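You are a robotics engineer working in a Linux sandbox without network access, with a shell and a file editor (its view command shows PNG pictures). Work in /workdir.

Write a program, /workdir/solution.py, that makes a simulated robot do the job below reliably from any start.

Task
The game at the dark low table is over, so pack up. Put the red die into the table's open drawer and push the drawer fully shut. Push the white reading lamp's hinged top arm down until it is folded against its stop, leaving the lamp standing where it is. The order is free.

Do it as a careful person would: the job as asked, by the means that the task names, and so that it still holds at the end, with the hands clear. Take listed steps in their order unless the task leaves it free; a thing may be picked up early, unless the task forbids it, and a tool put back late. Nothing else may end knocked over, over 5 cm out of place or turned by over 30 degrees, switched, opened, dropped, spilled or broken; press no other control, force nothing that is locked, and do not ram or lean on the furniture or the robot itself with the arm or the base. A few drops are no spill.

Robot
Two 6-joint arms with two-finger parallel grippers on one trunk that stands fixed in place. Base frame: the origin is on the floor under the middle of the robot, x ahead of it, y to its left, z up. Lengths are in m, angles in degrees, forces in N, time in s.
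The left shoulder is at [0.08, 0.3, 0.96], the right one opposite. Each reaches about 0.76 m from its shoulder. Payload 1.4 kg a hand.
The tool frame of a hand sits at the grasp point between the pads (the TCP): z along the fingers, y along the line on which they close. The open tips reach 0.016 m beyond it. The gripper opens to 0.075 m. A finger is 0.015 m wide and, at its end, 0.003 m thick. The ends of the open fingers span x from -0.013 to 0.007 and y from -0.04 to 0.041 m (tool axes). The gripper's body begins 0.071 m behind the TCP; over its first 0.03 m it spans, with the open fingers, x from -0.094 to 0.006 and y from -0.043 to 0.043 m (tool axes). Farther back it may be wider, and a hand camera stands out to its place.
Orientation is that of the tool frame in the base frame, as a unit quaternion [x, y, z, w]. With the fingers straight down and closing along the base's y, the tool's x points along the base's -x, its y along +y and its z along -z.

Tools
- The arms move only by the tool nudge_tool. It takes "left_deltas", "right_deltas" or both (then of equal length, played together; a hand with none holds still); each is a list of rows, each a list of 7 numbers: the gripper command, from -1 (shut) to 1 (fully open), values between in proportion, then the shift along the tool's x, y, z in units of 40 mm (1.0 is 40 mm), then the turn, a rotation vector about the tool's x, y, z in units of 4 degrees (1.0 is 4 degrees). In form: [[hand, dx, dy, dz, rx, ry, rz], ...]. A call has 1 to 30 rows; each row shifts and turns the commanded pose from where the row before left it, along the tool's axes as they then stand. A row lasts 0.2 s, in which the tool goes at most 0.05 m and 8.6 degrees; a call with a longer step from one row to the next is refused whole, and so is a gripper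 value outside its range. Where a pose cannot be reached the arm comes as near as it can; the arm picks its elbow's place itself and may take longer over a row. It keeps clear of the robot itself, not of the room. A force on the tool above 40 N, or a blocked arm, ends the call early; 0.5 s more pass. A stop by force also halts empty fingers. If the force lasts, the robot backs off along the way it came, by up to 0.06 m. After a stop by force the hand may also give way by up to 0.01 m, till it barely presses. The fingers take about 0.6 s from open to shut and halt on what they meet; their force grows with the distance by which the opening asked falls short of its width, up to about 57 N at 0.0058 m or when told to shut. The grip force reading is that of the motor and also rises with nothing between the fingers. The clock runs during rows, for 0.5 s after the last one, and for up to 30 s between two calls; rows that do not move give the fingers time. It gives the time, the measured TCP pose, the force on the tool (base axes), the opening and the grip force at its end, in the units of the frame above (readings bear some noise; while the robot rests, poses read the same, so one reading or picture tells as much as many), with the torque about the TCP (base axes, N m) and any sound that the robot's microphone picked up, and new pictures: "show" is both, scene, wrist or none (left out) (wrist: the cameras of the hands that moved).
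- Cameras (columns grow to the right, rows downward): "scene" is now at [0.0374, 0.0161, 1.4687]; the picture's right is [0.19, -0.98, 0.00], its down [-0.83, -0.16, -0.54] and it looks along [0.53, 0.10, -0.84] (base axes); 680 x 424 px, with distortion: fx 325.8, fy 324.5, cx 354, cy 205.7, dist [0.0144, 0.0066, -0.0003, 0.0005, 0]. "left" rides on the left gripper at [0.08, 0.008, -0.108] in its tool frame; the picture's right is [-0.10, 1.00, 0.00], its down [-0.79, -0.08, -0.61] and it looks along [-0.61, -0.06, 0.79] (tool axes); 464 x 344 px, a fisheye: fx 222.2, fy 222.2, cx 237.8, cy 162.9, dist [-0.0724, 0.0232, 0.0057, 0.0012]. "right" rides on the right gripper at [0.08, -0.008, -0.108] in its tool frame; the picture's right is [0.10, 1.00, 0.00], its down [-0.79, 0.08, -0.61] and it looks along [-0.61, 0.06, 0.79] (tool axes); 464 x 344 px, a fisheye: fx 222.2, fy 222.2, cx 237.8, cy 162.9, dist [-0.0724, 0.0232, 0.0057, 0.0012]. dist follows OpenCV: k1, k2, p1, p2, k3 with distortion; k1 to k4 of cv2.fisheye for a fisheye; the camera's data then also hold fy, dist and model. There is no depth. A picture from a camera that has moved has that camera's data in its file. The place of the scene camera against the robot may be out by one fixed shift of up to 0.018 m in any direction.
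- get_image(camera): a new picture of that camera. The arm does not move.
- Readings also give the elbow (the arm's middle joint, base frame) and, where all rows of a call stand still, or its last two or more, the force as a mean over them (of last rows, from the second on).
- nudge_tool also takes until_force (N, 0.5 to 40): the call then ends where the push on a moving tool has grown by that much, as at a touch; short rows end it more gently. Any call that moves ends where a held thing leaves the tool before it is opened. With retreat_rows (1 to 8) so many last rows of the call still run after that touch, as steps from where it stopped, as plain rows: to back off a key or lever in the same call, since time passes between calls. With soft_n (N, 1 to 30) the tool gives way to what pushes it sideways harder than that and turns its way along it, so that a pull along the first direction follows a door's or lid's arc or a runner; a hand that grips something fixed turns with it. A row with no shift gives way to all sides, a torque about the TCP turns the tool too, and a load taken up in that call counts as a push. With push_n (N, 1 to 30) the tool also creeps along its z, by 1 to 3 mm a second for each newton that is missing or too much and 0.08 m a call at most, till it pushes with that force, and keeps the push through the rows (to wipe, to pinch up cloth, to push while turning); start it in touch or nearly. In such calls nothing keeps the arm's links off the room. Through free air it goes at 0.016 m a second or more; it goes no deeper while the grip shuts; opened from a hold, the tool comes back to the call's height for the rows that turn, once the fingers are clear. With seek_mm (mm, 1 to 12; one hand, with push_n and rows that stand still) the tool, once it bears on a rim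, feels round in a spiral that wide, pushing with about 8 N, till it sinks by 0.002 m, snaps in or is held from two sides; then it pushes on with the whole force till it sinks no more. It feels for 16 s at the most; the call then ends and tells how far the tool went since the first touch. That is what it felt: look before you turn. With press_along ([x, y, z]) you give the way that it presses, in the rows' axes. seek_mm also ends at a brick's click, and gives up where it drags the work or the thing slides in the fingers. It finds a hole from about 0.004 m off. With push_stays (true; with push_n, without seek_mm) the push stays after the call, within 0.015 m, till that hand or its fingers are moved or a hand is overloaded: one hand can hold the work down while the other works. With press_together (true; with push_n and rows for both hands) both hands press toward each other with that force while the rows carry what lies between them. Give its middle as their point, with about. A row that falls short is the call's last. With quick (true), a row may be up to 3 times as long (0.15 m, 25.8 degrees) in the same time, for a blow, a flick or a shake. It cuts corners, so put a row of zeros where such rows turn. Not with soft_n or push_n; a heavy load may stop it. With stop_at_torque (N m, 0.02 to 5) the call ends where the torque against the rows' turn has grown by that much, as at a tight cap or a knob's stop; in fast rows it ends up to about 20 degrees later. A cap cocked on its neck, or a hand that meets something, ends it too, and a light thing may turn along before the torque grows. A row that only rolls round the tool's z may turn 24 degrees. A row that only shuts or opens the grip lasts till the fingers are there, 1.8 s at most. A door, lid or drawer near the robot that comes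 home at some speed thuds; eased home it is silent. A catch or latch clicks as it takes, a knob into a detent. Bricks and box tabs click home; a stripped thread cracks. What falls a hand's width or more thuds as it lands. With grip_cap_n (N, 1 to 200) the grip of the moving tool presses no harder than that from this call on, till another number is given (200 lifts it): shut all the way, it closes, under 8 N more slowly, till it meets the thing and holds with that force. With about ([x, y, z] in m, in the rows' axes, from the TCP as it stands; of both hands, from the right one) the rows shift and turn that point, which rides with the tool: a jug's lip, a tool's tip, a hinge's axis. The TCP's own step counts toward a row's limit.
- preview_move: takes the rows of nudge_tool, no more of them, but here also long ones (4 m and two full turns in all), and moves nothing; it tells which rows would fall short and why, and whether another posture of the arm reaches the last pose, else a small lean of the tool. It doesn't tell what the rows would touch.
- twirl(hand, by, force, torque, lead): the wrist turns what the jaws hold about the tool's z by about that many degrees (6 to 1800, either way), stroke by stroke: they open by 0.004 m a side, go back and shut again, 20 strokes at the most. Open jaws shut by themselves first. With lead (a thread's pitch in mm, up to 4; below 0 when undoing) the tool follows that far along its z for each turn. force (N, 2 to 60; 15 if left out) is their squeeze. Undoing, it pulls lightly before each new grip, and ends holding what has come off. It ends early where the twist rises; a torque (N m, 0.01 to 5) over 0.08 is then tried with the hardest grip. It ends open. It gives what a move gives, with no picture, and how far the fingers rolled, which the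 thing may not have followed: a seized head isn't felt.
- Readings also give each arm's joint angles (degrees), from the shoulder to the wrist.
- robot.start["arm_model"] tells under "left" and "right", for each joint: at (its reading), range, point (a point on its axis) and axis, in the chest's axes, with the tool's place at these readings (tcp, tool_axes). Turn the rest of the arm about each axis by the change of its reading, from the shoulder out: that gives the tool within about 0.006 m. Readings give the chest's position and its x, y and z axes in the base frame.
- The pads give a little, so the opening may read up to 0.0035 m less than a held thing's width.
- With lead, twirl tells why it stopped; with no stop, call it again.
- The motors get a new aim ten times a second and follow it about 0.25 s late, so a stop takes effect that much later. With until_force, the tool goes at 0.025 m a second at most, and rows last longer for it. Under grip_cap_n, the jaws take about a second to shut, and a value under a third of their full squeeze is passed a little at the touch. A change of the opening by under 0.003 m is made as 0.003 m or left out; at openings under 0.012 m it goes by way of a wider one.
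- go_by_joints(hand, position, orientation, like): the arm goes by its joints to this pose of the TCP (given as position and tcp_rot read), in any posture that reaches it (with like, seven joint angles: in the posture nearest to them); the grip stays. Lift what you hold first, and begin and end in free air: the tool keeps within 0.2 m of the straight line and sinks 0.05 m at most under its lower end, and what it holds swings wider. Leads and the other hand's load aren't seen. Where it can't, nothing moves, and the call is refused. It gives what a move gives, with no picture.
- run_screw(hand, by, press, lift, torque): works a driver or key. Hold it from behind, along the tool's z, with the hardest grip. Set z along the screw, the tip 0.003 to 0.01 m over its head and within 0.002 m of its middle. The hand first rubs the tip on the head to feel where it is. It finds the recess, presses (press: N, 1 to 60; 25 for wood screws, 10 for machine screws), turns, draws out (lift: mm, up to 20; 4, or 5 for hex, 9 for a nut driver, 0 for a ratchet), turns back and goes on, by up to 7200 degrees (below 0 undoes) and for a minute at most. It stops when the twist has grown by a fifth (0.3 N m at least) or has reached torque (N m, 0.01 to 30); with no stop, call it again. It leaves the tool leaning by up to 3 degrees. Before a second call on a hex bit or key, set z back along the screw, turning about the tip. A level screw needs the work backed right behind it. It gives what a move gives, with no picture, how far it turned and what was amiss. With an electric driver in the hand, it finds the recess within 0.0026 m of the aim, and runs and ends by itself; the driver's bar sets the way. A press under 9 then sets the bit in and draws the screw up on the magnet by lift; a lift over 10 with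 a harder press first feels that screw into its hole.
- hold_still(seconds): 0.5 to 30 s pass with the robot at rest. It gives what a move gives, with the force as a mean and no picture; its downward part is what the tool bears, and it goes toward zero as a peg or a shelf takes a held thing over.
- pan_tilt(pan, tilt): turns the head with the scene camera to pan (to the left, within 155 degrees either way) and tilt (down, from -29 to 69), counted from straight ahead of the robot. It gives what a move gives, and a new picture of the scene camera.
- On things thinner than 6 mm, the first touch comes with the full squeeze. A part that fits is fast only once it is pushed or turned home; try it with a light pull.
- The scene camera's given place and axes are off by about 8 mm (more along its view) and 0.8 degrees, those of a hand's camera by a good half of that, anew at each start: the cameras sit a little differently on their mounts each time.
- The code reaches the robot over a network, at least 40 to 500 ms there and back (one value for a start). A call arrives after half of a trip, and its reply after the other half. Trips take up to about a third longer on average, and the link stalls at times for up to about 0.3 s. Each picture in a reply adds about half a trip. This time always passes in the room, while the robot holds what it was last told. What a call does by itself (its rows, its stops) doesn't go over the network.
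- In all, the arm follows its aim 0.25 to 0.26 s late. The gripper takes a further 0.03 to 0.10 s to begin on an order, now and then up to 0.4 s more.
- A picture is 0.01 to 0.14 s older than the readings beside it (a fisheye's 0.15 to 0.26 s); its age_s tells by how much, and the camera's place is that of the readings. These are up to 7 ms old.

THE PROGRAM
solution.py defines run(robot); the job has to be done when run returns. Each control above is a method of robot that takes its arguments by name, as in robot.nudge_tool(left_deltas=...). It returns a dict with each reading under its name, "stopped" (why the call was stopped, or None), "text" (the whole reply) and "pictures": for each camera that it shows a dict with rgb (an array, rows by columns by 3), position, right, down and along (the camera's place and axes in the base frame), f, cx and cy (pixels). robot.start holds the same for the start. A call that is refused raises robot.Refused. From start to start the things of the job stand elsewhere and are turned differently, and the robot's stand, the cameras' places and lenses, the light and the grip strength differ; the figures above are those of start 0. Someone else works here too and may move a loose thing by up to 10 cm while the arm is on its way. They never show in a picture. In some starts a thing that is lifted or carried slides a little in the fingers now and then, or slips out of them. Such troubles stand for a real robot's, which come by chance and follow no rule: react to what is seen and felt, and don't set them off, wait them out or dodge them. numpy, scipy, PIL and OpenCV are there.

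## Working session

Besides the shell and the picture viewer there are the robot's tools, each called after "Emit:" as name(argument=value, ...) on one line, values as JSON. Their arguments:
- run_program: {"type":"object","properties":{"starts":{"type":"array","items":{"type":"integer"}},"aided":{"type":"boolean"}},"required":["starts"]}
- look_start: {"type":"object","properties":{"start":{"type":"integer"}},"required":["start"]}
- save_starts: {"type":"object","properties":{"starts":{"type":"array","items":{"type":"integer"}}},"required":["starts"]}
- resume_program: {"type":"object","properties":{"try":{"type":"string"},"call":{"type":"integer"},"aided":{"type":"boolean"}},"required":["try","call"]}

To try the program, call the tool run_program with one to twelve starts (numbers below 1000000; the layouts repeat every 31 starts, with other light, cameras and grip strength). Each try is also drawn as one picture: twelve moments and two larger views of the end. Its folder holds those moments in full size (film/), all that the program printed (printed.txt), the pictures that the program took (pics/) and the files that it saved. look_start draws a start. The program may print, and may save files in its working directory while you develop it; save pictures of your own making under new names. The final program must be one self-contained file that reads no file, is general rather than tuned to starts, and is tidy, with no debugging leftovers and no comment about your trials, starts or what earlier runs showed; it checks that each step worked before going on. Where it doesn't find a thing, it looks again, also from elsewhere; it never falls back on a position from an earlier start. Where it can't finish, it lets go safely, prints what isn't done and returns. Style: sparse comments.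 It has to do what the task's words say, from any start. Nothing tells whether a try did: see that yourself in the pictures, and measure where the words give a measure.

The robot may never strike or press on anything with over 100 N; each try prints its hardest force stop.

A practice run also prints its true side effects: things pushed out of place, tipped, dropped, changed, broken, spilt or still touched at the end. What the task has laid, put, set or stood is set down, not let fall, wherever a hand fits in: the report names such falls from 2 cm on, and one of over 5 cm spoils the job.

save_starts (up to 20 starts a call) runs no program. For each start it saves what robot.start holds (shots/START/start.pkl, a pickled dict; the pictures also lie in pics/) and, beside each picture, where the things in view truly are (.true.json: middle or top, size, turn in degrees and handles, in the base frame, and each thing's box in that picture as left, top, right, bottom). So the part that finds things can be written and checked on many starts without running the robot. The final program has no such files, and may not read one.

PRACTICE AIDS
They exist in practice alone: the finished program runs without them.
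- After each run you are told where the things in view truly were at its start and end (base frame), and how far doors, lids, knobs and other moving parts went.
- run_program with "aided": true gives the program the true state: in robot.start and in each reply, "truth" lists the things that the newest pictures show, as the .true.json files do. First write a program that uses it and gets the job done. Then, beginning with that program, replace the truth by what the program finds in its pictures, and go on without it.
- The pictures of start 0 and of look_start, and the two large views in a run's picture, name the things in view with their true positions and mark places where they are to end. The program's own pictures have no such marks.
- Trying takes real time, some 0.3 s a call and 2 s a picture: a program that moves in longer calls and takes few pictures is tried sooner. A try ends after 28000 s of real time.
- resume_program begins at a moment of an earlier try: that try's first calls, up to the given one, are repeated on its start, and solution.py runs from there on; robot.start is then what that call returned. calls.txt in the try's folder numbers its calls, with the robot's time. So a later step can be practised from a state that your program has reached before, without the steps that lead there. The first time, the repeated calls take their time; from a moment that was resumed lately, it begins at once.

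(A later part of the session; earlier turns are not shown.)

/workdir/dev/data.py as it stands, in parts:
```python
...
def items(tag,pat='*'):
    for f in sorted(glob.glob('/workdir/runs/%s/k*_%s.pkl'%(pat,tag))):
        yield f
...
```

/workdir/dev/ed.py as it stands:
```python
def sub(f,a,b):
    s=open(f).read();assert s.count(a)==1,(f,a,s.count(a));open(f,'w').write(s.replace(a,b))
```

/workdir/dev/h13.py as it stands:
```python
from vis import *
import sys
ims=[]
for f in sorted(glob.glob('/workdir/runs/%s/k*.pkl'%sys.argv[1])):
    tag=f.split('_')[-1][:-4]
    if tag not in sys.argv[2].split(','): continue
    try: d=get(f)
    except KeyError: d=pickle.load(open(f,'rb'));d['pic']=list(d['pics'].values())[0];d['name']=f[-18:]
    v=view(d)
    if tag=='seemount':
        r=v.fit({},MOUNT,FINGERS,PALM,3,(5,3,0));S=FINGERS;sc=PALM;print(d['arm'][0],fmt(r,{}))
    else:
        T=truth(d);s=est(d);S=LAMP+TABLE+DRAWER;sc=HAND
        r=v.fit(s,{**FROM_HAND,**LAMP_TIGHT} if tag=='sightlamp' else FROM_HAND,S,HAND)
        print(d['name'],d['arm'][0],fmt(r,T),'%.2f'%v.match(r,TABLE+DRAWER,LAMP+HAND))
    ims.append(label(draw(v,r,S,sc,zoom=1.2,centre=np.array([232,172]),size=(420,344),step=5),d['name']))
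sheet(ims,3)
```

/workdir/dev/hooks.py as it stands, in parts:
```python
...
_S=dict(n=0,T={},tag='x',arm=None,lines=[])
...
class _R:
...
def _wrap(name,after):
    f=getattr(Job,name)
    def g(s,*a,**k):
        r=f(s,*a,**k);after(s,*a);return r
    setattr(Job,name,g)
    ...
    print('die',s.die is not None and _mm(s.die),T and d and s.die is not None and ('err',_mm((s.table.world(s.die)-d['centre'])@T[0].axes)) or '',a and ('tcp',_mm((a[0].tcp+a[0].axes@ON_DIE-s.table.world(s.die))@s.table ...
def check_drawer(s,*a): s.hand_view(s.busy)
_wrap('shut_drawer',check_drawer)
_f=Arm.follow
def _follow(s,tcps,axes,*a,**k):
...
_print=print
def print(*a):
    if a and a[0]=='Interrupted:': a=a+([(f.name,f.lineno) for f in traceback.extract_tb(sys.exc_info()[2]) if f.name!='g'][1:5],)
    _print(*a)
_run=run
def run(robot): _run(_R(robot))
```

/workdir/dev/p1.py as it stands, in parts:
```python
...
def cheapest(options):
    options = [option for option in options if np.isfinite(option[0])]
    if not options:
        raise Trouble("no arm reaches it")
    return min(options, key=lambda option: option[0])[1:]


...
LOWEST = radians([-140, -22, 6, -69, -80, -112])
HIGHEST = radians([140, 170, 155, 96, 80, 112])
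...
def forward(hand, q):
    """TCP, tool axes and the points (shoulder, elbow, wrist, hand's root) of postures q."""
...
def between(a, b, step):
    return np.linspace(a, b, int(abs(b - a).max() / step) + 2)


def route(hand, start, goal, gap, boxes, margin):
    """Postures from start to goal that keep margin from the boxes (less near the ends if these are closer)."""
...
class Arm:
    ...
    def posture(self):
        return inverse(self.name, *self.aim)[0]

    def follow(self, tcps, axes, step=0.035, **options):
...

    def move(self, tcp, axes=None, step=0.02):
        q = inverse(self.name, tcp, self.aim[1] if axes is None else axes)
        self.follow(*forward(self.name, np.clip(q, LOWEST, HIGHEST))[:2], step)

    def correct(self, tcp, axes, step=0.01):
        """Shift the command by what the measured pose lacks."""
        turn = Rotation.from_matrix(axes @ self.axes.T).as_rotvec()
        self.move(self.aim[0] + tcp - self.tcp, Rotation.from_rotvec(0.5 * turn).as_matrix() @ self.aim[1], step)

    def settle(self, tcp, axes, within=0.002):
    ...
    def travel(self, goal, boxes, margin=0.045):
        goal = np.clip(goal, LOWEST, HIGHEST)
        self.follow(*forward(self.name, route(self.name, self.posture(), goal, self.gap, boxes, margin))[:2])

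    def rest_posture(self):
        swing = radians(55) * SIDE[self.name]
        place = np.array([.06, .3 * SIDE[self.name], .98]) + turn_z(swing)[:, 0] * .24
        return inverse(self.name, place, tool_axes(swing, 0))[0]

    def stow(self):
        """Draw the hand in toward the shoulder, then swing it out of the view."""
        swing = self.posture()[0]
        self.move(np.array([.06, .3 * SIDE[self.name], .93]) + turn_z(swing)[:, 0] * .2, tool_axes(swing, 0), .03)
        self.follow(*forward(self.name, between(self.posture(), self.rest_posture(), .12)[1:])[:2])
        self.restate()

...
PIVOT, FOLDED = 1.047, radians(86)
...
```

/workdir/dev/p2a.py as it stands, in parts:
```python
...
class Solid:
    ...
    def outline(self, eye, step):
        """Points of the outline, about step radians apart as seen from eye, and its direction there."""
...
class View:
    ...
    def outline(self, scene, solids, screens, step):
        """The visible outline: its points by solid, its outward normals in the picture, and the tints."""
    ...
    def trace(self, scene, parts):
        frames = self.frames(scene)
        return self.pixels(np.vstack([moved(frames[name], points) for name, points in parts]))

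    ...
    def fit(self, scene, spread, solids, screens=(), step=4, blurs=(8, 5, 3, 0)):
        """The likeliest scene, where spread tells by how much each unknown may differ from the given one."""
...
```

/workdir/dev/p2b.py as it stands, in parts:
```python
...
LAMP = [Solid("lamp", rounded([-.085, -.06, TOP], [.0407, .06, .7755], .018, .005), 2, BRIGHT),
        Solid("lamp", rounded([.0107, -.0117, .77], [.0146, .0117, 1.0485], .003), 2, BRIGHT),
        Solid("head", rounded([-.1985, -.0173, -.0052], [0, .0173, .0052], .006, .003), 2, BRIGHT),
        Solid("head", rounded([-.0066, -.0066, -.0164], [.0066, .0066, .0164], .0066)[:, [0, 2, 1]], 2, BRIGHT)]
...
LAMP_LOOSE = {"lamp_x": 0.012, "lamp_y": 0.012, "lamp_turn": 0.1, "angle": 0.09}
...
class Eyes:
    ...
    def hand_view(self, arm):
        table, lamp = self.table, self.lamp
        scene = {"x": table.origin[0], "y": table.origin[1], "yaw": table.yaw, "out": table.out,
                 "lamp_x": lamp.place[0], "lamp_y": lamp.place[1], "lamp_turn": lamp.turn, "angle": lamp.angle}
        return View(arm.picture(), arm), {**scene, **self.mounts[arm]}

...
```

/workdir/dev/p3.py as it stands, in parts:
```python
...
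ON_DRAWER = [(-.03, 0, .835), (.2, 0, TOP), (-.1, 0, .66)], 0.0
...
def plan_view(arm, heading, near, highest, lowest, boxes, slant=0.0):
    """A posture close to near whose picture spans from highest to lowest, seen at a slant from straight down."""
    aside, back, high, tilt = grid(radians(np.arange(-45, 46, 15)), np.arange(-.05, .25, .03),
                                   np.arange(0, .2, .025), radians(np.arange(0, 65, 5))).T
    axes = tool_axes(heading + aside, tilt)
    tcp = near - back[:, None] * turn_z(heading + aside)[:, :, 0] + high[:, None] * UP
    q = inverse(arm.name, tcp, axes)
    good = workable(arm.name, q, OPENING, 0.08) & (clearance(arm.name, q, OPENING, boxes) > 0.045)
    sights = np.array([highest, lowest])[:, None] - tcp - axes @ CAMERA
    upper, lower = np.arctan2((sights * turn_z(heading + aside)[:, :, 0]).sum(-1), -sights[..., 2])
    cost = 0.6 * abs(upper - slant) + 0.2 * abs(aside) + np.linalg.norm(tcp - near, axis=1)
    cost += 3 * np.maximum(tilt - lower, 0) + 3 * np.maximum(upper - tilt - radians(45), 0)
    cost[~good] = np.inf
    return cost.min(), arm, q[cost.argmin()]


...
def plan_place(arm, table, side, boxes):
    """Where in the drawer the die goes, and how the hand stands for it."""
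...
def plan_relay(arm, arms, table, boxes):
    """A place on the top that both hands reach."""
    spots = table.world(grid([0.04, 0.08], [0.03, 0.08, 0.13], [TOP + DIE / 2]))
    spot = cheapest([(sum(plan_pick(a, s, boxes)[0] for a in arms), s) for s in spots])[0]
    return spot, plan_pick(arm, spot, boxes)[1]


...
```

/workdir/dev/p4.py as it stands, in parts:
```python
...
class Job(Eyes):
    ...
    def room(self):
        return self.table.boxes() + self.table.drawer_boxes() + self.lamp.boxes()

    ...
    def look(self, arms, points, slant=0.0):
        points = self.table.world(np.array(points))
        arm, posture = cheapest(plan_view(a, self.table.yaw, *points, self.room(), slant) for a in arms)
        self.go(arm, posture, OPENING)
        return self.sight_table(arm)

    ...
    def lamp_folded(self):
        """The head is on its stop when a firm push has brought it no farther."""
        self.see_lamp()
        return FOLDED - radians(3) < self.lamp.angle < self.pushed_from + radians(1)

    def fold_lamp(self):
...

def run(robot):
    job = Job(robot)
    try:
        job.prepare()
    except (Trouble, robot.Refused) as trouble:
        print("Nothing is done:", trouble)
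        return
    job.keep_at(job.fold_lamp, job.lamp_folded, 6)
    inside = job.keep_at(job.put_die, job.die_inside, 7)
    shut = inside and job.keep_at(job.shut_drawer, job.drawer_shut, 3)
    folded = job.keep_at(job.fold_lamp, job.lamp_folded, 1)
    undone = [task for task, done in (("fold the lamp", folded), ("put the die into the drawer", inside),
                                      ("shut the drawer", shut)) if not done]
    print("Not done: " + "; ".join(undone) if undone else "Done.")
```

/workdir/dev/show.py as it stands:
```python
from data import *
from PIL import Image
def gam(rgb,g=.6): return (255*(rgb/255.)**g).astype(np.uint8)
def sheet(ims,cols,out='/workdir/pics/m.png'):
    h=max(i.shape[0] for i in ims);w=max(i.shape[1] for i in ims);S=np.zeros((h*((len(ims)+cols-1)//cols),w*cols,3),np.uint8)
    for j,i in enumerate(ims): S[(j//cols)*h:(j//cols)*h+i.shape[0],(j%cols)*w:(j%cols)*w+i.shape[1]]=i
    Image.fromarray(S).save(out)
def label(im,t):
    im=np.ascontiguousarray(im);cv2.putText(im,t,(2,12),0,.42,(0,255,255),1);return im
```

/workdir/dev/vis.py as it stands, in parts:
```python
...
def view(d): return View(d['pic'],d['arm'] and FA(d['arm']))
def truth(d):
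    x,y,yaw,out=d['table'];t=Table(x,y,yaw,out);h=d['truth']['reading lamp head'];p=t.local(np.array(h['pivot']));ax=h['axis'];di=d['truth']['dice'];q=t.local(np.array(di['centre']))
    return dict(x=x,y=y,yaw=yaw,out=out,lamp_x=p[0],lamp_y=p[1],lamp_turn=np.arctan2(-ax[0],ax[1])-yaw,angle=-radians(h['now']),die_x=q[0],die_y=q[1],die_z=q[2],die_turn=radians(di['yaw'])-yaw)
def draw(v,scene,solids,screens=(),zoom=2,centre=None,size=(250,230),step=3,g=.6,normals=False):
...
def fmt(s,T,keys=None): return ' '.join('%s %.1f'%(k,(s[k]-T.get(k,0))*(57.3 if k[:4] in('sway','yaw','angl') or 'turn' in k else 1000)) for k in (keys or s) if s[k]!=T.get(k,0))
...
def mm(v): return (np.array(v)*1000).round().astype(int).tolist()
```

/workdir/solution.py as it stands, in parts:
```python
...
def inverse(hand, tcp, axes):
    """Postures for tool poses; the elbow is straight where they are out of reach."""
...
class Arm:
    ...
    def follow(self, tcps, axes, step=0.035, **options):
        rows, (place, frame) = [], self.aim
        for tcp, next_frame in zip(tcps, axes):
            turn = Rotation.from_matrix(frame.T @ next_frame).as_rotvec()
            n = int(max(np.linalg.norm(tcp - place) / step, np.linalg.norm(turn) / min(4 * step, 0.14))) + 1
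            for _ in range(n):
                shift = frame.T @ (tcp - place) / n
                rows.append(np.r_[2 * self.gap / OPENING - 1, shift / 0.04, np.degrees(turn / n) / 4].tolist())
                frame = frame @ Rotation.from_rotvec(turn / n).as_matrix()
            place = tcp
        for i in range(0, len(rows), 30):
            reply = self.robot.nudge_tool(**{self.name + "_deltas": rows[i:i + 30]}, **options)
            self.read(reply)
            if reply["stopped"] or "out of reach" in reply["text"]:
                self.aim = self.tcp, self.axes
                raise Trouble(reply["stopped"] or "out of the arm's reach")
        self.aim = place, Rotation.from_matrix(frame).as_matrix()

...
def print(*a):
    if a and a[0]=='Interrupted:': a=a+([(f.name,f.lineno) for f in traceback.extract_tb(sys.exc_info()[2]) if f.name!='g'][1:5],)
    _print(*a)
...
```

```bash
cd /workdir/dev; sed -n '1046,1052p' ../runs/028_start0/solution.py; grep -n "" ../runs/028_start0/calls.txt | sed -n '128,175p' | cut -d: -f2 | tr '\n' ';' | sed 's/nudge_tool/n/g'; python3 - <<'E'
from vis import *
for f in list(items('sightdie','028_start0'))[:9]:
    d=get(f);print(d['name'],mm(d['arm'][1]),np.degrees(inverse(d['arm'][0],d['arm'][1],d['arm'][2])).round(),mm(d['truth']['dice']['centre']))
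E
```

```text
        self.look([arm], *ON_DRAWER)
        spot, axes = plan_place(arm, table, side, self.room())[1:] if direct else plan_relay(arm, self.arms, table, lamp)
        self.pick(arm)
        taken = arm.tcp + arm.axes @ ON_DIE, arm.axes
        try:
            self.carry(arm, spot, axes, taken[0][2])
        except Trouble:
128 213.6 s get_image;129 215.2 s n;130 216.0 s n;131 217.3 s n;132 218.4 s n;133 219.2 s n;134 220.4 s n;135 221.5 s hold_still;136 221.7 s get_image;137 223.9 s n;138 225.0 s hold_still;139 225.2 s get_image;140 226.4 s n;141 227.3 s n;142 228.1 s n;143 229.2 s n;144 230.0 s n;145 230.9 s n;146 231.8 s n;147 232.6 s n;148 233.8 s hold_still;149 233.9 s get_image;150 235.4 s n;151 236.2 s n;152 237.3 s n;153 238.4 s n;154 239.2 s n;155 240.1 s n;156 241.0 s n;157 241.8 s n;158 242.7 s n;159 243.6 s n;160 244.4 s n;161 245.5 s n;162 246.3 s n;163 248.0 s n;164 249.4 s n;165 254.0 s n;166 254.9 s go_by_joints;167 255.1 s get_image;168 255.6 s get_image;169 263.6 s n;170 265.1 s n;171 266.2 s hold_still;172 266.4 s get_image;173 270.7 s n;174 271.6 s n;175 272.6 s n;028_start0/k017_sightdie [556, 218, 840] [[-10.  25.  23.  84.   1.   0.]] [554, 221, 763]
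028_start0/k018_sightdie [561, 218, 852] [[ -9.  24.  17.  88.   2. -10.]] [554, 221, 763]
028_start0/k019_sightdie [554, 219, 795] [[ -9.  24.  30.  76.   1. -10.]] [554, 221, 763]
028_start0/k020_sightdie [557, 219, 772] [[ -9.  22.  33.  72.   1. -10.]] [554, 221, 763]
028_start0/k024_sightdie [554, 222, 827] [[-9. 24. 23. 84. -0.  0.]] [555, 222, 763]
028_start0/k025_sightdie [558, 218, 843] [[-9. 24. 20. 86.  1. -9.]] [555, 222, 763]
028_start0/k026_sightdie [551, 224, 787] [[-8. 24. 32. 75.  1. -9.]] [555, 222, 763]
028_start0/k027_sightdie [560, 221, 773] [[ -9.  22.  31.  73.   2. -10.]] [555, 222, 763]
028_start0/k028_sightdie [554, 218, 772] [[ -9.  24.  35.  70.   1. -10.]] [555, 222, 763]
```

```bash
cd /workdir/dev; python3 - <<'E'
from ed import *
sub('p1.py','''        """Shift the command by what the measured pose lacks."""
        turn = Rotation.from_matrix(axes @ self.axes.T).as_rotvec()
        self.move(self.aim[0] + tcp - self.tcp, Rotation.from_rotvec(0.5 * turn).as_matrix() @ self.aim[1], step)
''','''        """Turn each joint's command on by what the joint lacks of this place and of half the turn."""
        turn = Rotation.from_matrix(axes @ self.axes.T).as_rotvec()
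        wanted = inverse(self.name, tcp, Rotation.from_rotvec(0.5 * turn).as_matrix() @ self.axes)
        self.reach(self.posture() + wanted - inverse(self.name, self.tcp, self.axes), step)
''')
sub('p1.py','''    def move(self, tcp, axes=None, step=0.02):
        q = inverse(self.name, tcp, self.aim[1] if axes is None else axes)
        self.follow(*forward(self.name, np.clip(q, LOWEST, HIGHEST))[:2], step)
''','''    def reach(self, q, step):
        self.follow(*forward(self.name, np.clip(q, LOWEST, HIGHEST))[:2], step)

    def move(self, tcp, axes=None, step=0.02):
        self.reach(inverse(self.name, tcp, self.aim[1] if axes is None else axes), step)
''')
sub('p1.py','''        self.follow(*forward(self.name, between(self.posture(), self.rest_posture(), .12)[1:])[:2])
''','''        self.reach(between(self.posture(), self.rest_posture(), .12)[1:], 0.035)
''')
sub('p1.py','''        self.follow(*forward(self.name, route(self.name, self.posture(), goal, self.gap, boxes, margin))[:2])
''','''        self.reach(route(self.name, self.posture(), goal, self.gap, boxes, margin), 0.035)
''')
sub('p3.py','0.2 * abs(aside) + np.linalg','0.5 * abs(aside) + np.linalg')
sub('p4.py','''        self.look([arm], *ON_DRAWER)
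        spot, axes = plan_place(arm, table, side, self.room())[1:] if direct else plan_relay(arm, self.arms, table, lamp)
''','''        if direct:
            self.look([arm], *ON_DRAWER)
            spot, axes = cheapest([plan_place(arm, table, side, self.room())])
        else:
            spot, axes = plan_relay(arm, self.arms, table, lamp)
''')
sub('p4.py','''        return FOLDED - radians(3) < self.lamp.angle < self.pushed_from + radians(1)
''','''        folded = FOLDED - radians(3) < self.lamp.angle < self.pushed_from + radians(1.2)
        if folded:
            self.pushed_from = np.inf
        return folded
''')
sub('hooks.py','''def check_drawer(s,*a): s.hand_view(s.busy)
_wrap('shut_drawer',check_drawer)
''','''_pc=plan_carry
def plan_carry(arm,table,goal,axes,boxes):
    try: return _pc(arm,table,goal,axes,boxes)
    except Trouble:
        pickle.dump((arm.name,arm.tcp,arm.axes,goal,axes),open('carry.pkl','wb'));raise
_se=Arm.settle;_S['set']=[]
def _settle(s,tcp,axes,within=.002):
    e=[]
    for _ in range(5):
        e.append(int(1000*np.linalg.norm(tcp-s.tcp)))
        if np.linalg.norm(tcp-s.tcp)<within: break
        s.correct(tcp,axes)
    else: e.append(int(1000*np.linalg.norm(tcp-s.tcp)))
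    _S['set'].append(e)
Arm.settle=_settle
''')
sub('hooks.py',"def run(robot): _run(_R(robot))","""def run(robot):
    _run(_R(robot));open('log.txt','w').write('\\n'.join(_S['lines']+[str(_S['set'])]))""")
sub('hooks.py',"    _print(*a)\n","    t=' '.join(map(str,a));_S['lines'].append(t);open('log.txt','a').write(t+'\\n')\n    if t[:4] in('Inte','Done','Not ','Noth','The '): _print(t.replace('; the commanded pose is now the measured one',''))\n")
E
./mk.sh hooks.py
```

```text
 1245  7391 61953 ../solution.py
```

Emit:
run_program(starts=[0,7,10,15,18,21,26,28], aided=true)

```text
start 0: the program ran to its end; ended at 449 s after 289 calls; force stops 0; side effects: none; picture: runs/029_start0/film.png
truly, at the start (base frame, m): dice middle [0.554, 0.221, 0.763], turned 92.0 degrees; inside of the low table drawer top [0.624, -0.016, 0.673], turned -45.0 degrees; low table drawer middle [0.6, -0.039, 0.683], slid to 0.12 (shut 0.0, open 0.22); reading lamp head middle [0.722, -0.059, 1.047], turned to -0.0 degrees (shut -86.0, open 0.0); coaster middle [0.546, -0.008, 0.676], turned -45.0 degrees; cushion middle [0.543, 0.559, 0.564]; reading lamp key middle [0.716, -0.019, 0.776], slid to -0.0 (shut 0.0, open 0.001)
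truly, at the end (base frame, m): dice middle [0.681, -0.017, 0.681], turned 43.0 degrees; low table drawer middle [0.685, 0.046, 0.683], slid to 0.0 (shut 0.0, open 0.22); reading lamp head middle [0.785, 0.004, 0.962], turned to -86.0 degrees (shut -86.0, open 0.0)
truly, parts that move: low table drawer slides from 0 (shut) to 220 (open) mm: 120 at the start, -0 to 120 on the way, 0 at the end; reading lamp head turns from -86 (shut) to 0 (open) degrees: -0 at the start, -86 to -0 on the way, -86 at the end; reading lamp key slides from 0 (shut) to 1 (open) mm: -0 at the start, -0 to -0 on the way, -0 at the end
Interrupted: stopped in row 1 (right hand): the arm was blocked [('fold_lamp', 1003), ('turn_head', 1027), ('move', 228), ('reach', 225)]
Interrupted: the fingers missed the lamp's head [('fold_lamp', 1001)]
Interrupted: the lamp is not where it was [('fold_lamp', 997), ('sight_lamp', 722)]
Interrupted: the fingers missed the lamp's head [('fold_lamp', 1001)]
Interrupted: the lamp is not where it was [('fold_lamp', 997), ('sight_lamp', 722)]
Interrupted: the lamp is not where it was [('fold_lamp', 997), ('sight_lamp', 722)]
Not done: fold the lamp

start 7: the program ran to its end; ended at 316 s after 200 calls; force stops 0; side effects: none; picture: runs/029_start7/film.png
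truly, at the start (base frame, m): dice middle [0.532, 0.301, 0.763], turned 162.0 degrees; inside of the low table drawer top [0.553, 0.126, 0.673], turned -45.0 degrees; low table drawer middle [0.53, 0.103, 0.683], slid to 0.12 (shut 0.0, open 0.22); reading lamp head middle [0.651, 0.083, 1.047], turned to -0.0 degrees (shut -86.0, open 0.0); coaster middle [0.475, 0.133, 0.676], turned -45.0 degrees; reading lamp key middle [0.645, 0.122, 0.776], slid to -0.0 (shut 0.0, open 0.001); reading lamp middle [0.693, 0.125, 0.905], turned -45.0 degrees; low table middle [0.778, 0.351, 0.632], turned -45.0 degrees
truly, at the end (base frame, m): dice middle [0.614, 0.127, 0.681], turned -135.0 degrees; low table drawer middle [0.615, 0.187, 0.683], slid to 0.0 (shut 0.0, open 0.22); reading lamp head middle [0.707, 0.139, 0.962], turned to -86.0 degrees (shut -86.0, open 0.0)
truly, parts that move: low table drawer slides from 0 (shut) to 220 (open) mm: 120 at the start, -0 to 120 on the way, 0 at the end; reading lamp head turns from -86 (shut) to 0 (open) degrees: -0 at the start, -86 to -0 on the way, -86 at the end; reading lamp key slides from 0 (shut) to 1 (open) mm: -0 at the start, -0 to -0 on the way, -0 at the end
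Done.

start 10: the program ran to its end; ended at 323 s after 208 calls; force stops 0; side effects: none; picture: runs/029_start10/film.png
truly, at the start (base frame, m): dice middle [0.52, -0.023, 0.763], turned -70.0 degrees; inside of the low table drawer top [0.55, -0.058, 0.673], turned -135.0 degrees; low table drawer middle [0.527, -0.035, 0.683], slid to 0.12 (shut 0.0, open 0.22); reading lamp head middle [0.507, -0.156, 1.047], turned to -0.0 degrees (shut -86.0, open 0.0); reading lamp middle [0.549, -0.198, 0.905], turned -135.0 degrees; reading lamp key middle [0.547, -0.15, 0.776], slid to -0.0 (shut 0.0, open 0.001); coaster middle [0.557, 0.02, 0.676], turned -135.0 degrees; bolster middle [0.535, -0.52, 0.582]; low table middle [0.775, -0.283, 0.632], turned -135.0 degrees
truly, at the end (base frame, m): low table drawer middle [0.612, -0.12, 0.683], slid to 0.0 (shut 0.0, open 0.22); reading lamp head middle [0.563, -0.212, 0.962], turned to -85.9 degrees (shut -86.0, open 0.0)
truly, parts that move: low table drawer slides from 0 (shut) to 220 (open) mm: 120 at the start, -0 to 120.7 on the way, 0 at the end; reading lamp head turns from -86 (shut) to 0 (open) degrees: -0 at the start, -86 to -0 on the way, -85.9 at the end; reading lamp key slides from 0 (shut) to 1 (open) mm: -0 at the start, -0 to -0 on the way, -0 at the end
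Done.

start 15: the program ran to its end; ended at 276 s after 201 calls; force stops 0; side effects: none; picture: runs/029_start15/film.png
truly, at the start (base frame, m): dice middle [0.597, -0.229, 0.763], turned 130.0 degrees; inside of the low table drawer top [0.479, -0.199, 0.673], turned -135.0 degrees; low table drawer middle [0.456, -0.176, 0.683], slid to 0.12 (shut 0.0, open 0.22); reading lamp head middle [0.436, -0.298, 1.047], turned to -0.0 degrees (shut -86.0, open 0.0); reading lamp middle [0.478, -0.34, 0.905], turned -135.0 degrees; bolster middle [0.464, -0.661, 0.582]; reading lamp key middle [0.476, -0.291, 0.776], slid to -0.0 (shut 0.0, open 0.001)
truly, at the end (base frame, m): low table drawer middle [0.541, -0.261, 0.683], slid to 0.0 (shut 0.0, open 0.22); reading lamp head middle [0.492, -0.354, 0.962], turned to -85.8 degrees (shut -86.0, open 0.0); reading lamp middle [0.477, -0.341, 0.905], turned -132.0 degrees; reading lamp key middle [0.472, -0.293, 0.776], slid to -0.0 (shut 0.0, open 0.001)
truly, parts that move: low table drawer slides from 0 (shut) to 220 (open) mm: 120 at the start, -0 to 120 on the way, 0 at the end; reading lamp head turns from -86 (shut) to 0 (open) degrees: -0 at the start, -86 to -0 on the way, -85.8 at the end; reading lamp key slides from 0 (shut) to 1 (open) mm: -0 at the start, -0 to -0 on the way, -0 at the end
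Done.

start 18: the program ran to its end; ended at 299 s after 187 calls; force stops 0; side effects: none; picture: runs/029_start18/film.png
truly, at the start (base frame, m): dice middle [0.441, 0.185, 0.763], turned 50.0 degrees; inside of the low table drawer top [0.553, -0.016, 0.673], turned -45.0 degrees; low table drawer middle [0.53, -0.039, 0.683], slid to 0.12 (shut 0.0, open 0.22); reading lamp head middle [0.651, -0.059, 1.047], turned to -0.0 degrees (shut -86.0, open 0.0); coaster middle [0.475, -0.008, 0.676], turned -45.0 degrees; reading lamp key middle [0.645, -0.019, 0.776], slid to -0.0 (shut 0.0, open 0.001); cushion middle [0.472, 0.559, 0.564]; low table middle [0.778, 0.21, 0.632], turned -45.0 degrees; reading lamp middle [0.693, -0.017, 0.905], turned -45.0 degrees
truly, at the end (base frame, m): dice middle [0.603, -0.022, 0.681], turned 46.0 degrees; low table drawer middle [0.615, 0.046, 0.683], slid to 0.0 (shut 0.0, open 0.22); reading lamp head middle [0.708, -0.004, 0.962], turned to -86.0 degrees (shut -86.0, open 0.0)
truly, parts that move: low table drawer slides from 0 (shut) to 220 (open) mm: 120 at the start, -0 to 120 on the way, 0 at the end; reading lamp head turns from -86 (shut) to 0 (open) degrees: -0 at the start, -86 to -0 on the way, -86 at the end; reading lamp key slides from 0 (shut) to 1 (open) mm: -0 at the start, -0 to -0 on the way, -0 at the end
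Done.

start 21: the program ran to its end; ended at 308 s after 192 calls; force stops 0; side effects: none; picture: runs/029_start21/film.png
truly, at the start (base frame, m): dice middle [0.558, -0.07, 0.763], turned -38.0 degrees; inside of the low table drawer top [0.479, -0.129, 0.673], turned -135.0 degrees; low table drawer middle [0.456, -0.105, 0.683], slid to 0.12 (shut 0.0, open 0.22); reading lamp head middle [0.436, -0.227, 1.047], turned to -0.0 degrees (shut -86.0, open 0.0); reading lamp middle [0.478, -0.269, 0.905], turned -135.0 degrees; reading lamp key middle [0.476, -0.221, 0.776], slid to -0.0 (shut 0.0, open 0.001); coaster middle [0.486, -0.051, 0.676], turned -135.0 degrees; low table middle [0.705, -0.354, 0.632], turned -135.0 degrees; bolster middle [0.464, -0.59, 0.582]
truly, at the end (base frame, m): low table drawer middle [0.541, -0.19, 0.683], slid to 0.0 (shut 0.0, open 0.22); reading lamp head middle [0.493, -0.282, 0.962], turned to -85.7 degrees (shut -86.0, open 0.0); reading lamp middle [0.479, -0.268, 0.905], turned -137.0 degrees
truly, parts that move: low table drawer slides from 0 (shut) to 220 (open) mm: 120 at the start, -0 to 120 on the way, 0 at the end; reading lamp head turns from -86 (shut) to 0 (open) degrees: -0 at the start, -86 to -0 on the way, -85.7 at the end; reading lamp key slides from 0 (shut) to 1 (open) mm: -0 at the start, -0 to -0 on the way, -0 at the end
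Done.

start 26: the program ran to its end; ended at 280 s after 210 calls; force stops 0; side effects: none; picture: runs/029_start26/film.png
truly, at the start (base frame, m): dice middle [0.585, -0.056, 0.763], turned -54.0 degrees; low table drawer middle [0.447, -0.202, 0.683], slid to 0.12 (shut 0.0, open 0.22); reading lamp head middle [0.519, -0.302, 1.047], turned to -0.0 degrees (shut -86.0, open 0.0); reading lamp key middle [0.542, -0.269, 0.776], slid to -0.0 (shut 0.0, open 0.001); coaster middle [0.43, -0.142, 0.676], turned -90.0 degrees; reading lamp middle [0.578, -0.302, 0.905], turned -90.0 degrees; low table middle [0.798, -0.202, 0.632], turned -90.0 degrees
truly, at the end (base frame, m): low table drawer middle [0.567, -0.202, 0.683], slid to 0.0 (shut 0.0, open 0.22); reading lamp head middle [0.6, -0.303, 0.962], turned to -85.7 degrees (shut -86.0, open 0.0)
truly, parts that move: low table drawer slides from 0 (shut) to 220 (open) mm: 120 at the start, -0 to 120 on the way, 0 at the end; reading lamp head turns from -86 (shut) to 0 (open) degrees: -0 at the start, -86 to -0 on the way, -85.7 at the end; reading lamp key slides from 0 (shut) to 1 (open) mm: -0 at the start, -0 to -0 on the way, -0 at the end
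Interrupted: the die is not where it was [('put_die', 1057), ('pick', 1074), ('sight_die', 743)]
Done.

start 28: the program ran to its end; ended at 374 s after 233 calls; force stops 0; side effects: none; picture: runs/029_start28/film.png
truly, at the start (base frame, m): dice middle [0.65, -0.067, 0.763], turned -51.0 degrees; inside of the low table drawer top [0.479, -0.129, 0.673], turned -135.0 degrees; low table drawer middle [0.456, -0.105, 0.683], slid to 0.12 (shut 0.0, open 0.22); reading lamp head middle [0.436, -0.227, 1.047], turned to -0.0 degrees (shut -86.0, open 0.0); reading lamp middle [0.478, -0.269, 0.905], turned -135.0 degrees; reading lamp key middle [0.476, -0.221, 0.776], slid to -0.0 (shut 0.0, open 0.001); coaster middle [0.486, -0.051, 0.676], turned -135.0 degrees; low table middle [0.705, -0.354, 0.632], turned -135.0 degrees; bolster middle [0.464, -0.59, 0.582]
truly, at the end (base frame, m): dice middle [0.476, -0.188, 0.681], turned -135.0 degrees; low table drawer middle [0.541, -0.19, 0.683], slid to 0.0 (shut 0.0, open 0.22); reading lamp head middle [0.492, -0.283, 0.962], turned to -85.7 degrees (shut -86.0, open 0.0); reading lamp middle [0.478, -0.269, 0.905], turned -135.0 degrees; reading lamp key middle [0.476, -0.221, 0.776], slid to -0.0 (shut 0.0, open 0.001)
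truly, parts that move: low table drawer slides from 0 (shut) to 220 (open) mm: 120 at the start, -0 to 120 on the way, 0 at the end; reading lamp head turns from -86 (shut) to 0 (open) degrees: -0 at the start, -86 to -0 on the way, -85.7 at the end; reading lamp key slides from 0 (shut) to 1 (open) mm: -0 at the start, -0 to -0 on the way, -0 at the end
Interrupted: the die is not where it was [('put_die', 1057), ('pick', 1076), ('sight_die', 743)]
Done.
```

```bash
cd /workdir/dev; grep -v "^die\|^table" ../runs/029_start0/log.txt | cut -c1-1200; for s in 26 28; do grep "^die\|grip " ../runs/029_start$s/log.txt | cut -c1-200;done; tail -1 ../runs/029_start10/log.txt; grep -h "^table" ../runs/029_*/log.txt | grep -v True | awk 'NR%1==0' | cut -d"'" -f3 | uniq | tr '\n' ' '; grep -h " grip " ../runs/029_*/log.txt | tr '\n' ' '
```

```text
see ang 0.3 turn 0.4 at [183, -103, 0] | true 0.0 0.0 [184, -99] griperr [15, -10, -1]
sight ang -0.8 turn -0.1 at [183, -103, -1] | true 0.0 0.0 [184, -99] griperr [0, 0, 1]
sight ang -0.8 turn -0.0 at [183, -103, 1] | true 0.0 0.0 [184, -99] griperr [3, 0, 3]
 pushed to 61.3 hinge 1.55 lag 78
see ang 60.1 turn -0.1 at [183, -101, 0] | true 59.2 -1.2 [184, -100] griperr [4, 0, -1]
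sight ang 61.4 turn -0.3 at [183, -101, 4] | true 59.2 -1.2 [184, -100] griperr [6, 1, 0]
 stop: lag before 86 asked 89 step 3 dq [2.0, -3.0, 3.0, 6.0, 1.0, 1.0] rot 12 F [-2.  -0.5 -0.3]
Interrupted: stopped in row 1 (right hand): the arm was blocked; the commanded pose is now the measured one [('fold_lamp', 1003), ('turn_head', 1027), ('move', 228), ('reach', 225)]
see ang 87.5 turn -2.3 at [184, -103, 0] | true 85.9 -2.8 [185, -99] griperr [6, -1, 0]
sight ang 84.4 turn -2.4 at [184, -103, 4] | true 85.9 -2.8 [185, -99] griperr [-8, 3, 5]
Interrupted: the fingers missed the lamp's head [('fold_lamp', 1001)]
see ang 87.6 turn -4.6 at [187, -103, 0] | true 86.0 -5.3 [189, -99] griperr [1, 3, 0]
sight ang 85.6 turn -5.2 at [187, -103, -1] | true 86.0 -5.3 [189, -99] griperr [-3, 0, -1]
Interrupted: the lamp is not where it was [('fold_lamp', 997), ('sight_lamp', 722)]
see ang 87.5 turn -4.9 at [187, -103, 0] | true 86.0 -5.3 [189, -99] griperr [3, 0, 0]
sight ang 85.8 turn -5.4 at [187, -103, 0] | true 86.0 -5.3 [189, -99] griperr [-3, 1, 0]
sight ang 84.7 turn -4.9 at [187, -103, 4] | true 86.0 -5.3 [189, -99] griperr [-7, 3, 4]
Interrupted: the fingers missed the lamp's head [('fold_lamp', 1001)]
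see ang 87.5 turn -5.8 at [191, -104, 0] | true 86.0 -6.1 [194, -101] griperr [1, 2, 0]
sight ang 85.6 turn -6.1 at [191, -104, 1] | true 86.0 -6.1 [194, -101] griperr [-3, 1, 1]
Interrupted: the lamp is not where it was [('fold_lamp', 997), ('sight_lamp', 722)]
see ang 87.4 turn -5.9 at [191, -104, 0] | true 86.0 -6.1 [194, -101] griperr [3, 1, 0]
 grip left 15
 grip right 15
see ang 87.5 turn -5.9 at [191, -104, 0] | true 86.0 -6.1 [194, -101] griperr [5, -3, 0]
sight ang 85.5 turn -6.1 at [191, -104, 0] | true 86.0 -6.1 [194, -101] griperr [-3, 1, 0]
Interrupted: the lamp is not where it was [('fold_lamp', 997), ('sight_lamp', 722)]
see ang 87.7 turn -6.1 at [191, -104, 0] | true 86.0 -6.1 [194, -101] griperr [3, 0, 0]
Not done: fold the lamp
[[8, 1], [50, 16, 1], [2], [53, 3, 1], [4], [44, 6, 1], [11, 0], [11, 1], [48, 5, 1], [11, 1], [3], [3], [45, 3], [11, 2, 2, 3, 2, 3], [18, 11, 2], [3], [7, 3], [5, 16, 18, 24, 20, 16], [22, 16, 19, 17, 10, 2], [12, 7, 4, 9, 9, 2], [18, 15, 11, 16, 8, 9], [50, 6, 2], [4, 2], [13, 2]]
die [165, 148, 763] ('err', [-1, 6, 0]) 
die [75, 180, 763] ('err', [2, 3, 0]) 
die [68, 182, 765] ('err', [-4, 6, 2]) ('tcp', [7, -3, 70])
die [69, 181, 766] ('err', [-4, 4, 3]) ('tcp', [-1, 1, 67])
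die [69, 178, 766] ('err', [-4, 2, 3]) ('tcp', [-1, 2, 30])
die [69, 177, 765] ('err', [-3, 1, 2]) ('tcp', [-1, 0, 1])
 grip right 15
die [-7, -44, 681] ('err', [1, -1, 0]) 
die [140, 168, 763] ('err', [-2, -7, 0]) 
die [144, 169, 764] ('err', [3, 4, 1]) ('tcp', [-2, 0, 71])
die [143, 168, 764] ('err', [2, 3, 1]) ('tcp', [1, 2, 73])
die [175, 112, 763] ('err', [-1, 3, 0]) 
die [179, 112, 764] ('err', [2, 2, 1]) ('tcp', [-4, 1, 69])
die [179, 113, 762] ('err', [2, 3, -1]) ('tcp', [0, -1, 75])
die [178, 113, 763] ('err', [1, 4, 0]) ('tcp', [2, -1, 26])
die [175, 115, 764] ('err', [-2, 5, 1]) ('tcp', [5, 4, 4])
die [176, 114, 763] ('err', [-1, 4, 0]) ('tcp', [-2, -1, 4])
 grip right 15
die [-19, -44, 681] ('err', [0, -3, 0]) 
[[7, 1], [50, 3, 2, 10, 1], [4], [59, 0], [4], [64, 3, 0], [8, 1], [6, 5, 2], [43, 9, 7, 1], [8, 4, 1], [18, 17, 2], [61, 3], [2], [3, 3, 1]], [16, -5, 0],  , [3, 2, 0],  , [-12, 9, 0],  , [-26, 10, 0],  , [-27, 9, 0],  , [-27, 10, 0],  , [0, 10, 0],  , [-1, -4, 0],  , [8, -15, 0],  , [3, 3, 0],  , [-4, -2, 0],  , [3, -8, 0],  , [-8, 8, 0],  , [-1, 1, 0],  , [0, 2, 0],  , [-1, 2, 0],  , [-8, 7, 0],  , [-3, -2, 0],  , [-3, -3, 0],  , [-10, -14, 0],  , [2, 0, 0],   grip left 15  grip right 15  grip right 15  grip right 15  grip right 15  grip right 15  grip right 15  grip right 15  grip left 15 
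```

```bash
cd /workdir/dev; python3 h13.py 029_start0 sightlamp | cut -c1-220 | sed 's/mount_x.*mount_z [-0-9.]*//'
```

```text
029_start0/k005_sightlamp right x 1.0 y 3.0 yaw -0.2 out 1.6 lamp_x -3.0 lamp_y -1.4 lamp_turn -0.1 angle -0.8  z -1.3 sway_x -0.9 sway_y -1.9 sway_z 2.4 0.71
029_start0/k006_sightlamp right x 1.3 y 4.0 yaw -0.2 out 1.6 lamp_x -0.8 lamp_y -1.6 lamp_turn -0.0 angle -0.8  z 0.8 sway_x -1.0 sway_y -2.2 sway_z 1.9 0.73
029_start0/k008_sightlamp right x -0.1 y 4.9 yaw -0.2 out 1.6 lamp_x -2.6 lamp_y -1.1 lamp_turn 0.9 angle 2.2  z 3.5 sway_x -1.1 sway_y -1.9 sway_z 1.5 0.76
029_start0/k010_sightlamp right x -6.9 y 5.7 yaw -0.2 out 1.6 lamp_x -2.0 lamp_y -5.4 lamp_turn 0.4 angle -1.5  z 4.4 sway_x -1.4 sway_y -2.2 sway_z 0.4 0.82
029_start0/k012_sightlamp right x 0.1 y 2.7 yaw -0.2 out 1.6 lamp_x -3.9 lamp_y -1.1 lamp_turn 0.1 angle -0.4  z -1.0 sway_x -0.6 sway_y -1.7 sway_z 2.5 0.72
029_start0/k013_sightlamp right x -4.1 y 3.7 yaw -0.2 out 1.6 lamp_x -2.3 lamp_y -2.0 lamp_turn 0.3 angle -1.6  z 3.8 sway_x -1.3 sway_y -2.0 sway_z 0.3 0.83
029_start0/k015_sightlamp right x -2.1 y 2.2 yaw -0.2 out 1.6 lamp_x -2.1 lamp_y -1.6 lamp_turn -0.2 angle -0.2  z 0.3 sway_x -0.5 sway_y -1.7 sway_z 2.5 0.71
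029_start0/k016_sightlamp right x -3.7 y 3.4 yaw -0.2 out 1.6 lamp_x -2.4 lamp_y -1.9 lamp_turn 0.3 angle -1.3  z 4.1 sway_x -1.2 sway_y -2.2 sway_z 0.5 0.84
029_start0/k018_sightlamp right x -0.8 y 4.5 yaw -0.2 out 1.6 lamp_x -4.2 lamp_y -1.9 lamp_turn -0.0 angle -0.4  z 0.8 sway_x -0.6 sway_y -1.7 sway_z 2.5 0.71
029_start0/k019_sightlamp right x -3.9 y 4.0 yaw -0.2 out 1.6 lamp_x -2.4 lamp_y -2.4 lamp_turn 0.2 angle -1.5  z 3.8 sway_x -1.3 sway_y -2.0 sway_z 0.3 0.84
029_start0/k038_sightlamp right x 0.5 y 4.2 yaw -0.2 out 2.9 lamp_x -4.8 lamp_y -1.6 lamp_turn -0.0 angle -0.5  z -0.4 sway_x -0.6 sway_y -1.7 sway_z 2.5 0.72
029_start0/k039_sightlamp right x -4.2 y 5.2 yaw -0.2 out 2.9 lamp_x -2.9 lamp_y -3.5 lamp_turn 0.0 angle -1.7  z 4.0 sway_x -1.3 sway_y -2.0 sway_z 0.6 0.83
```

View /workdir/pics/m.png

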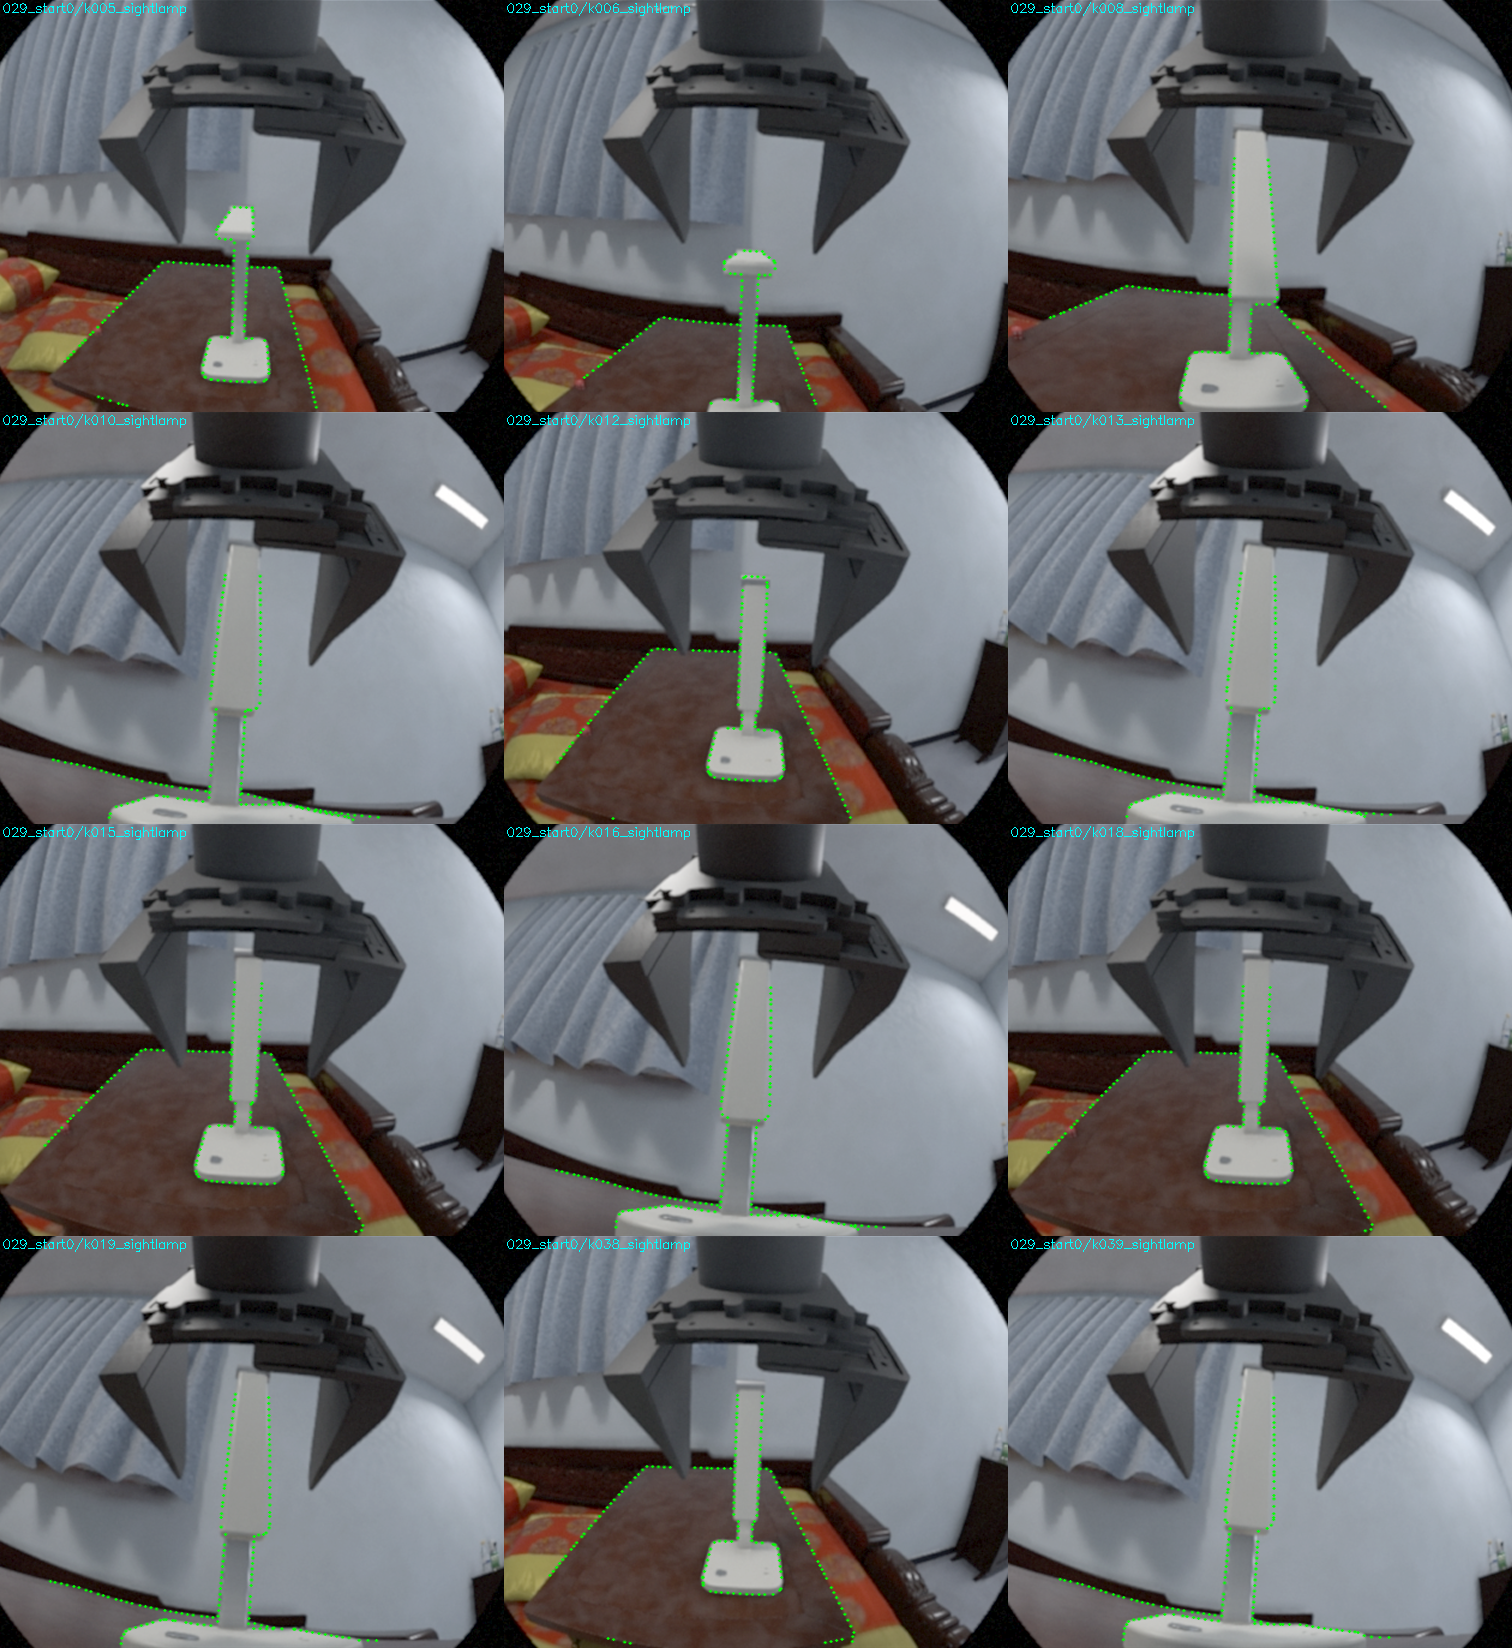

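```bash
cd /workdir/dev; cat > h16.py <<'E'
from vis import *
ims=[]
for run in ('029_start0','029_start7','028_start22','029_start26','029_start10','028_start6'):
    f=list(items('seelamp',run))[-1];d=get(f);v=view(d);T=truth(d);s=d['est']['seen']
    r=v.fit(s,LAMP_LOOSE,LAMP)
    q=v.fit({**s,**{k:T[k] for k in LAMP_LOOSE}},{'x':.005,'y':.005},LAMP[:2])
    print(run,fmt(r,T,LAMP_LOOSE))
    im=draw(v,r,LAMP,zoom=6,size=(80,120),step=2,g=.8)
    parts,n,_=v.outline(r,LAMP,[],2);px=v.trace(r,parts);c=np.round((px.min(0)+px.max(0))/2);o=c-np.array((80,120))//2
    parts,n,_=v.outline(q,LAMP,[],2)
    for p in (v.trace(q,parts)-o)*6: cv2.circle(im,tuple((p*16).round().astype(int)),14,(255,0,0),-1,cv2.LINE_AA,4)
    ims.append(label(im,run))
sheet(ims,3)
E
python3 h16.py
```

```text
029_start0 lamp_x -2.8 lamp_y -3.5 lamp_turn 0.1 angle 1.5
029_start7 lamp_x -2.1 lamp_y -2.6 lamp_turn -0.2 angle 1.7
028_start22 lamp_x -2.0 lamp_y -5.3 lamp_turn -0.2 angle 2.0
029_start26 lamp_x -1.8 lamp_y -1.8 lamp_turn 0.3 angle 1.0
029_start10 lamp_x 8.9 lamp_y 3.2 lamp_turn -0.7 angle 1.3
028_start6 lamp_x 1.4 lamp_y 2.3 lamp_turn -0.4 angle -0.5
```

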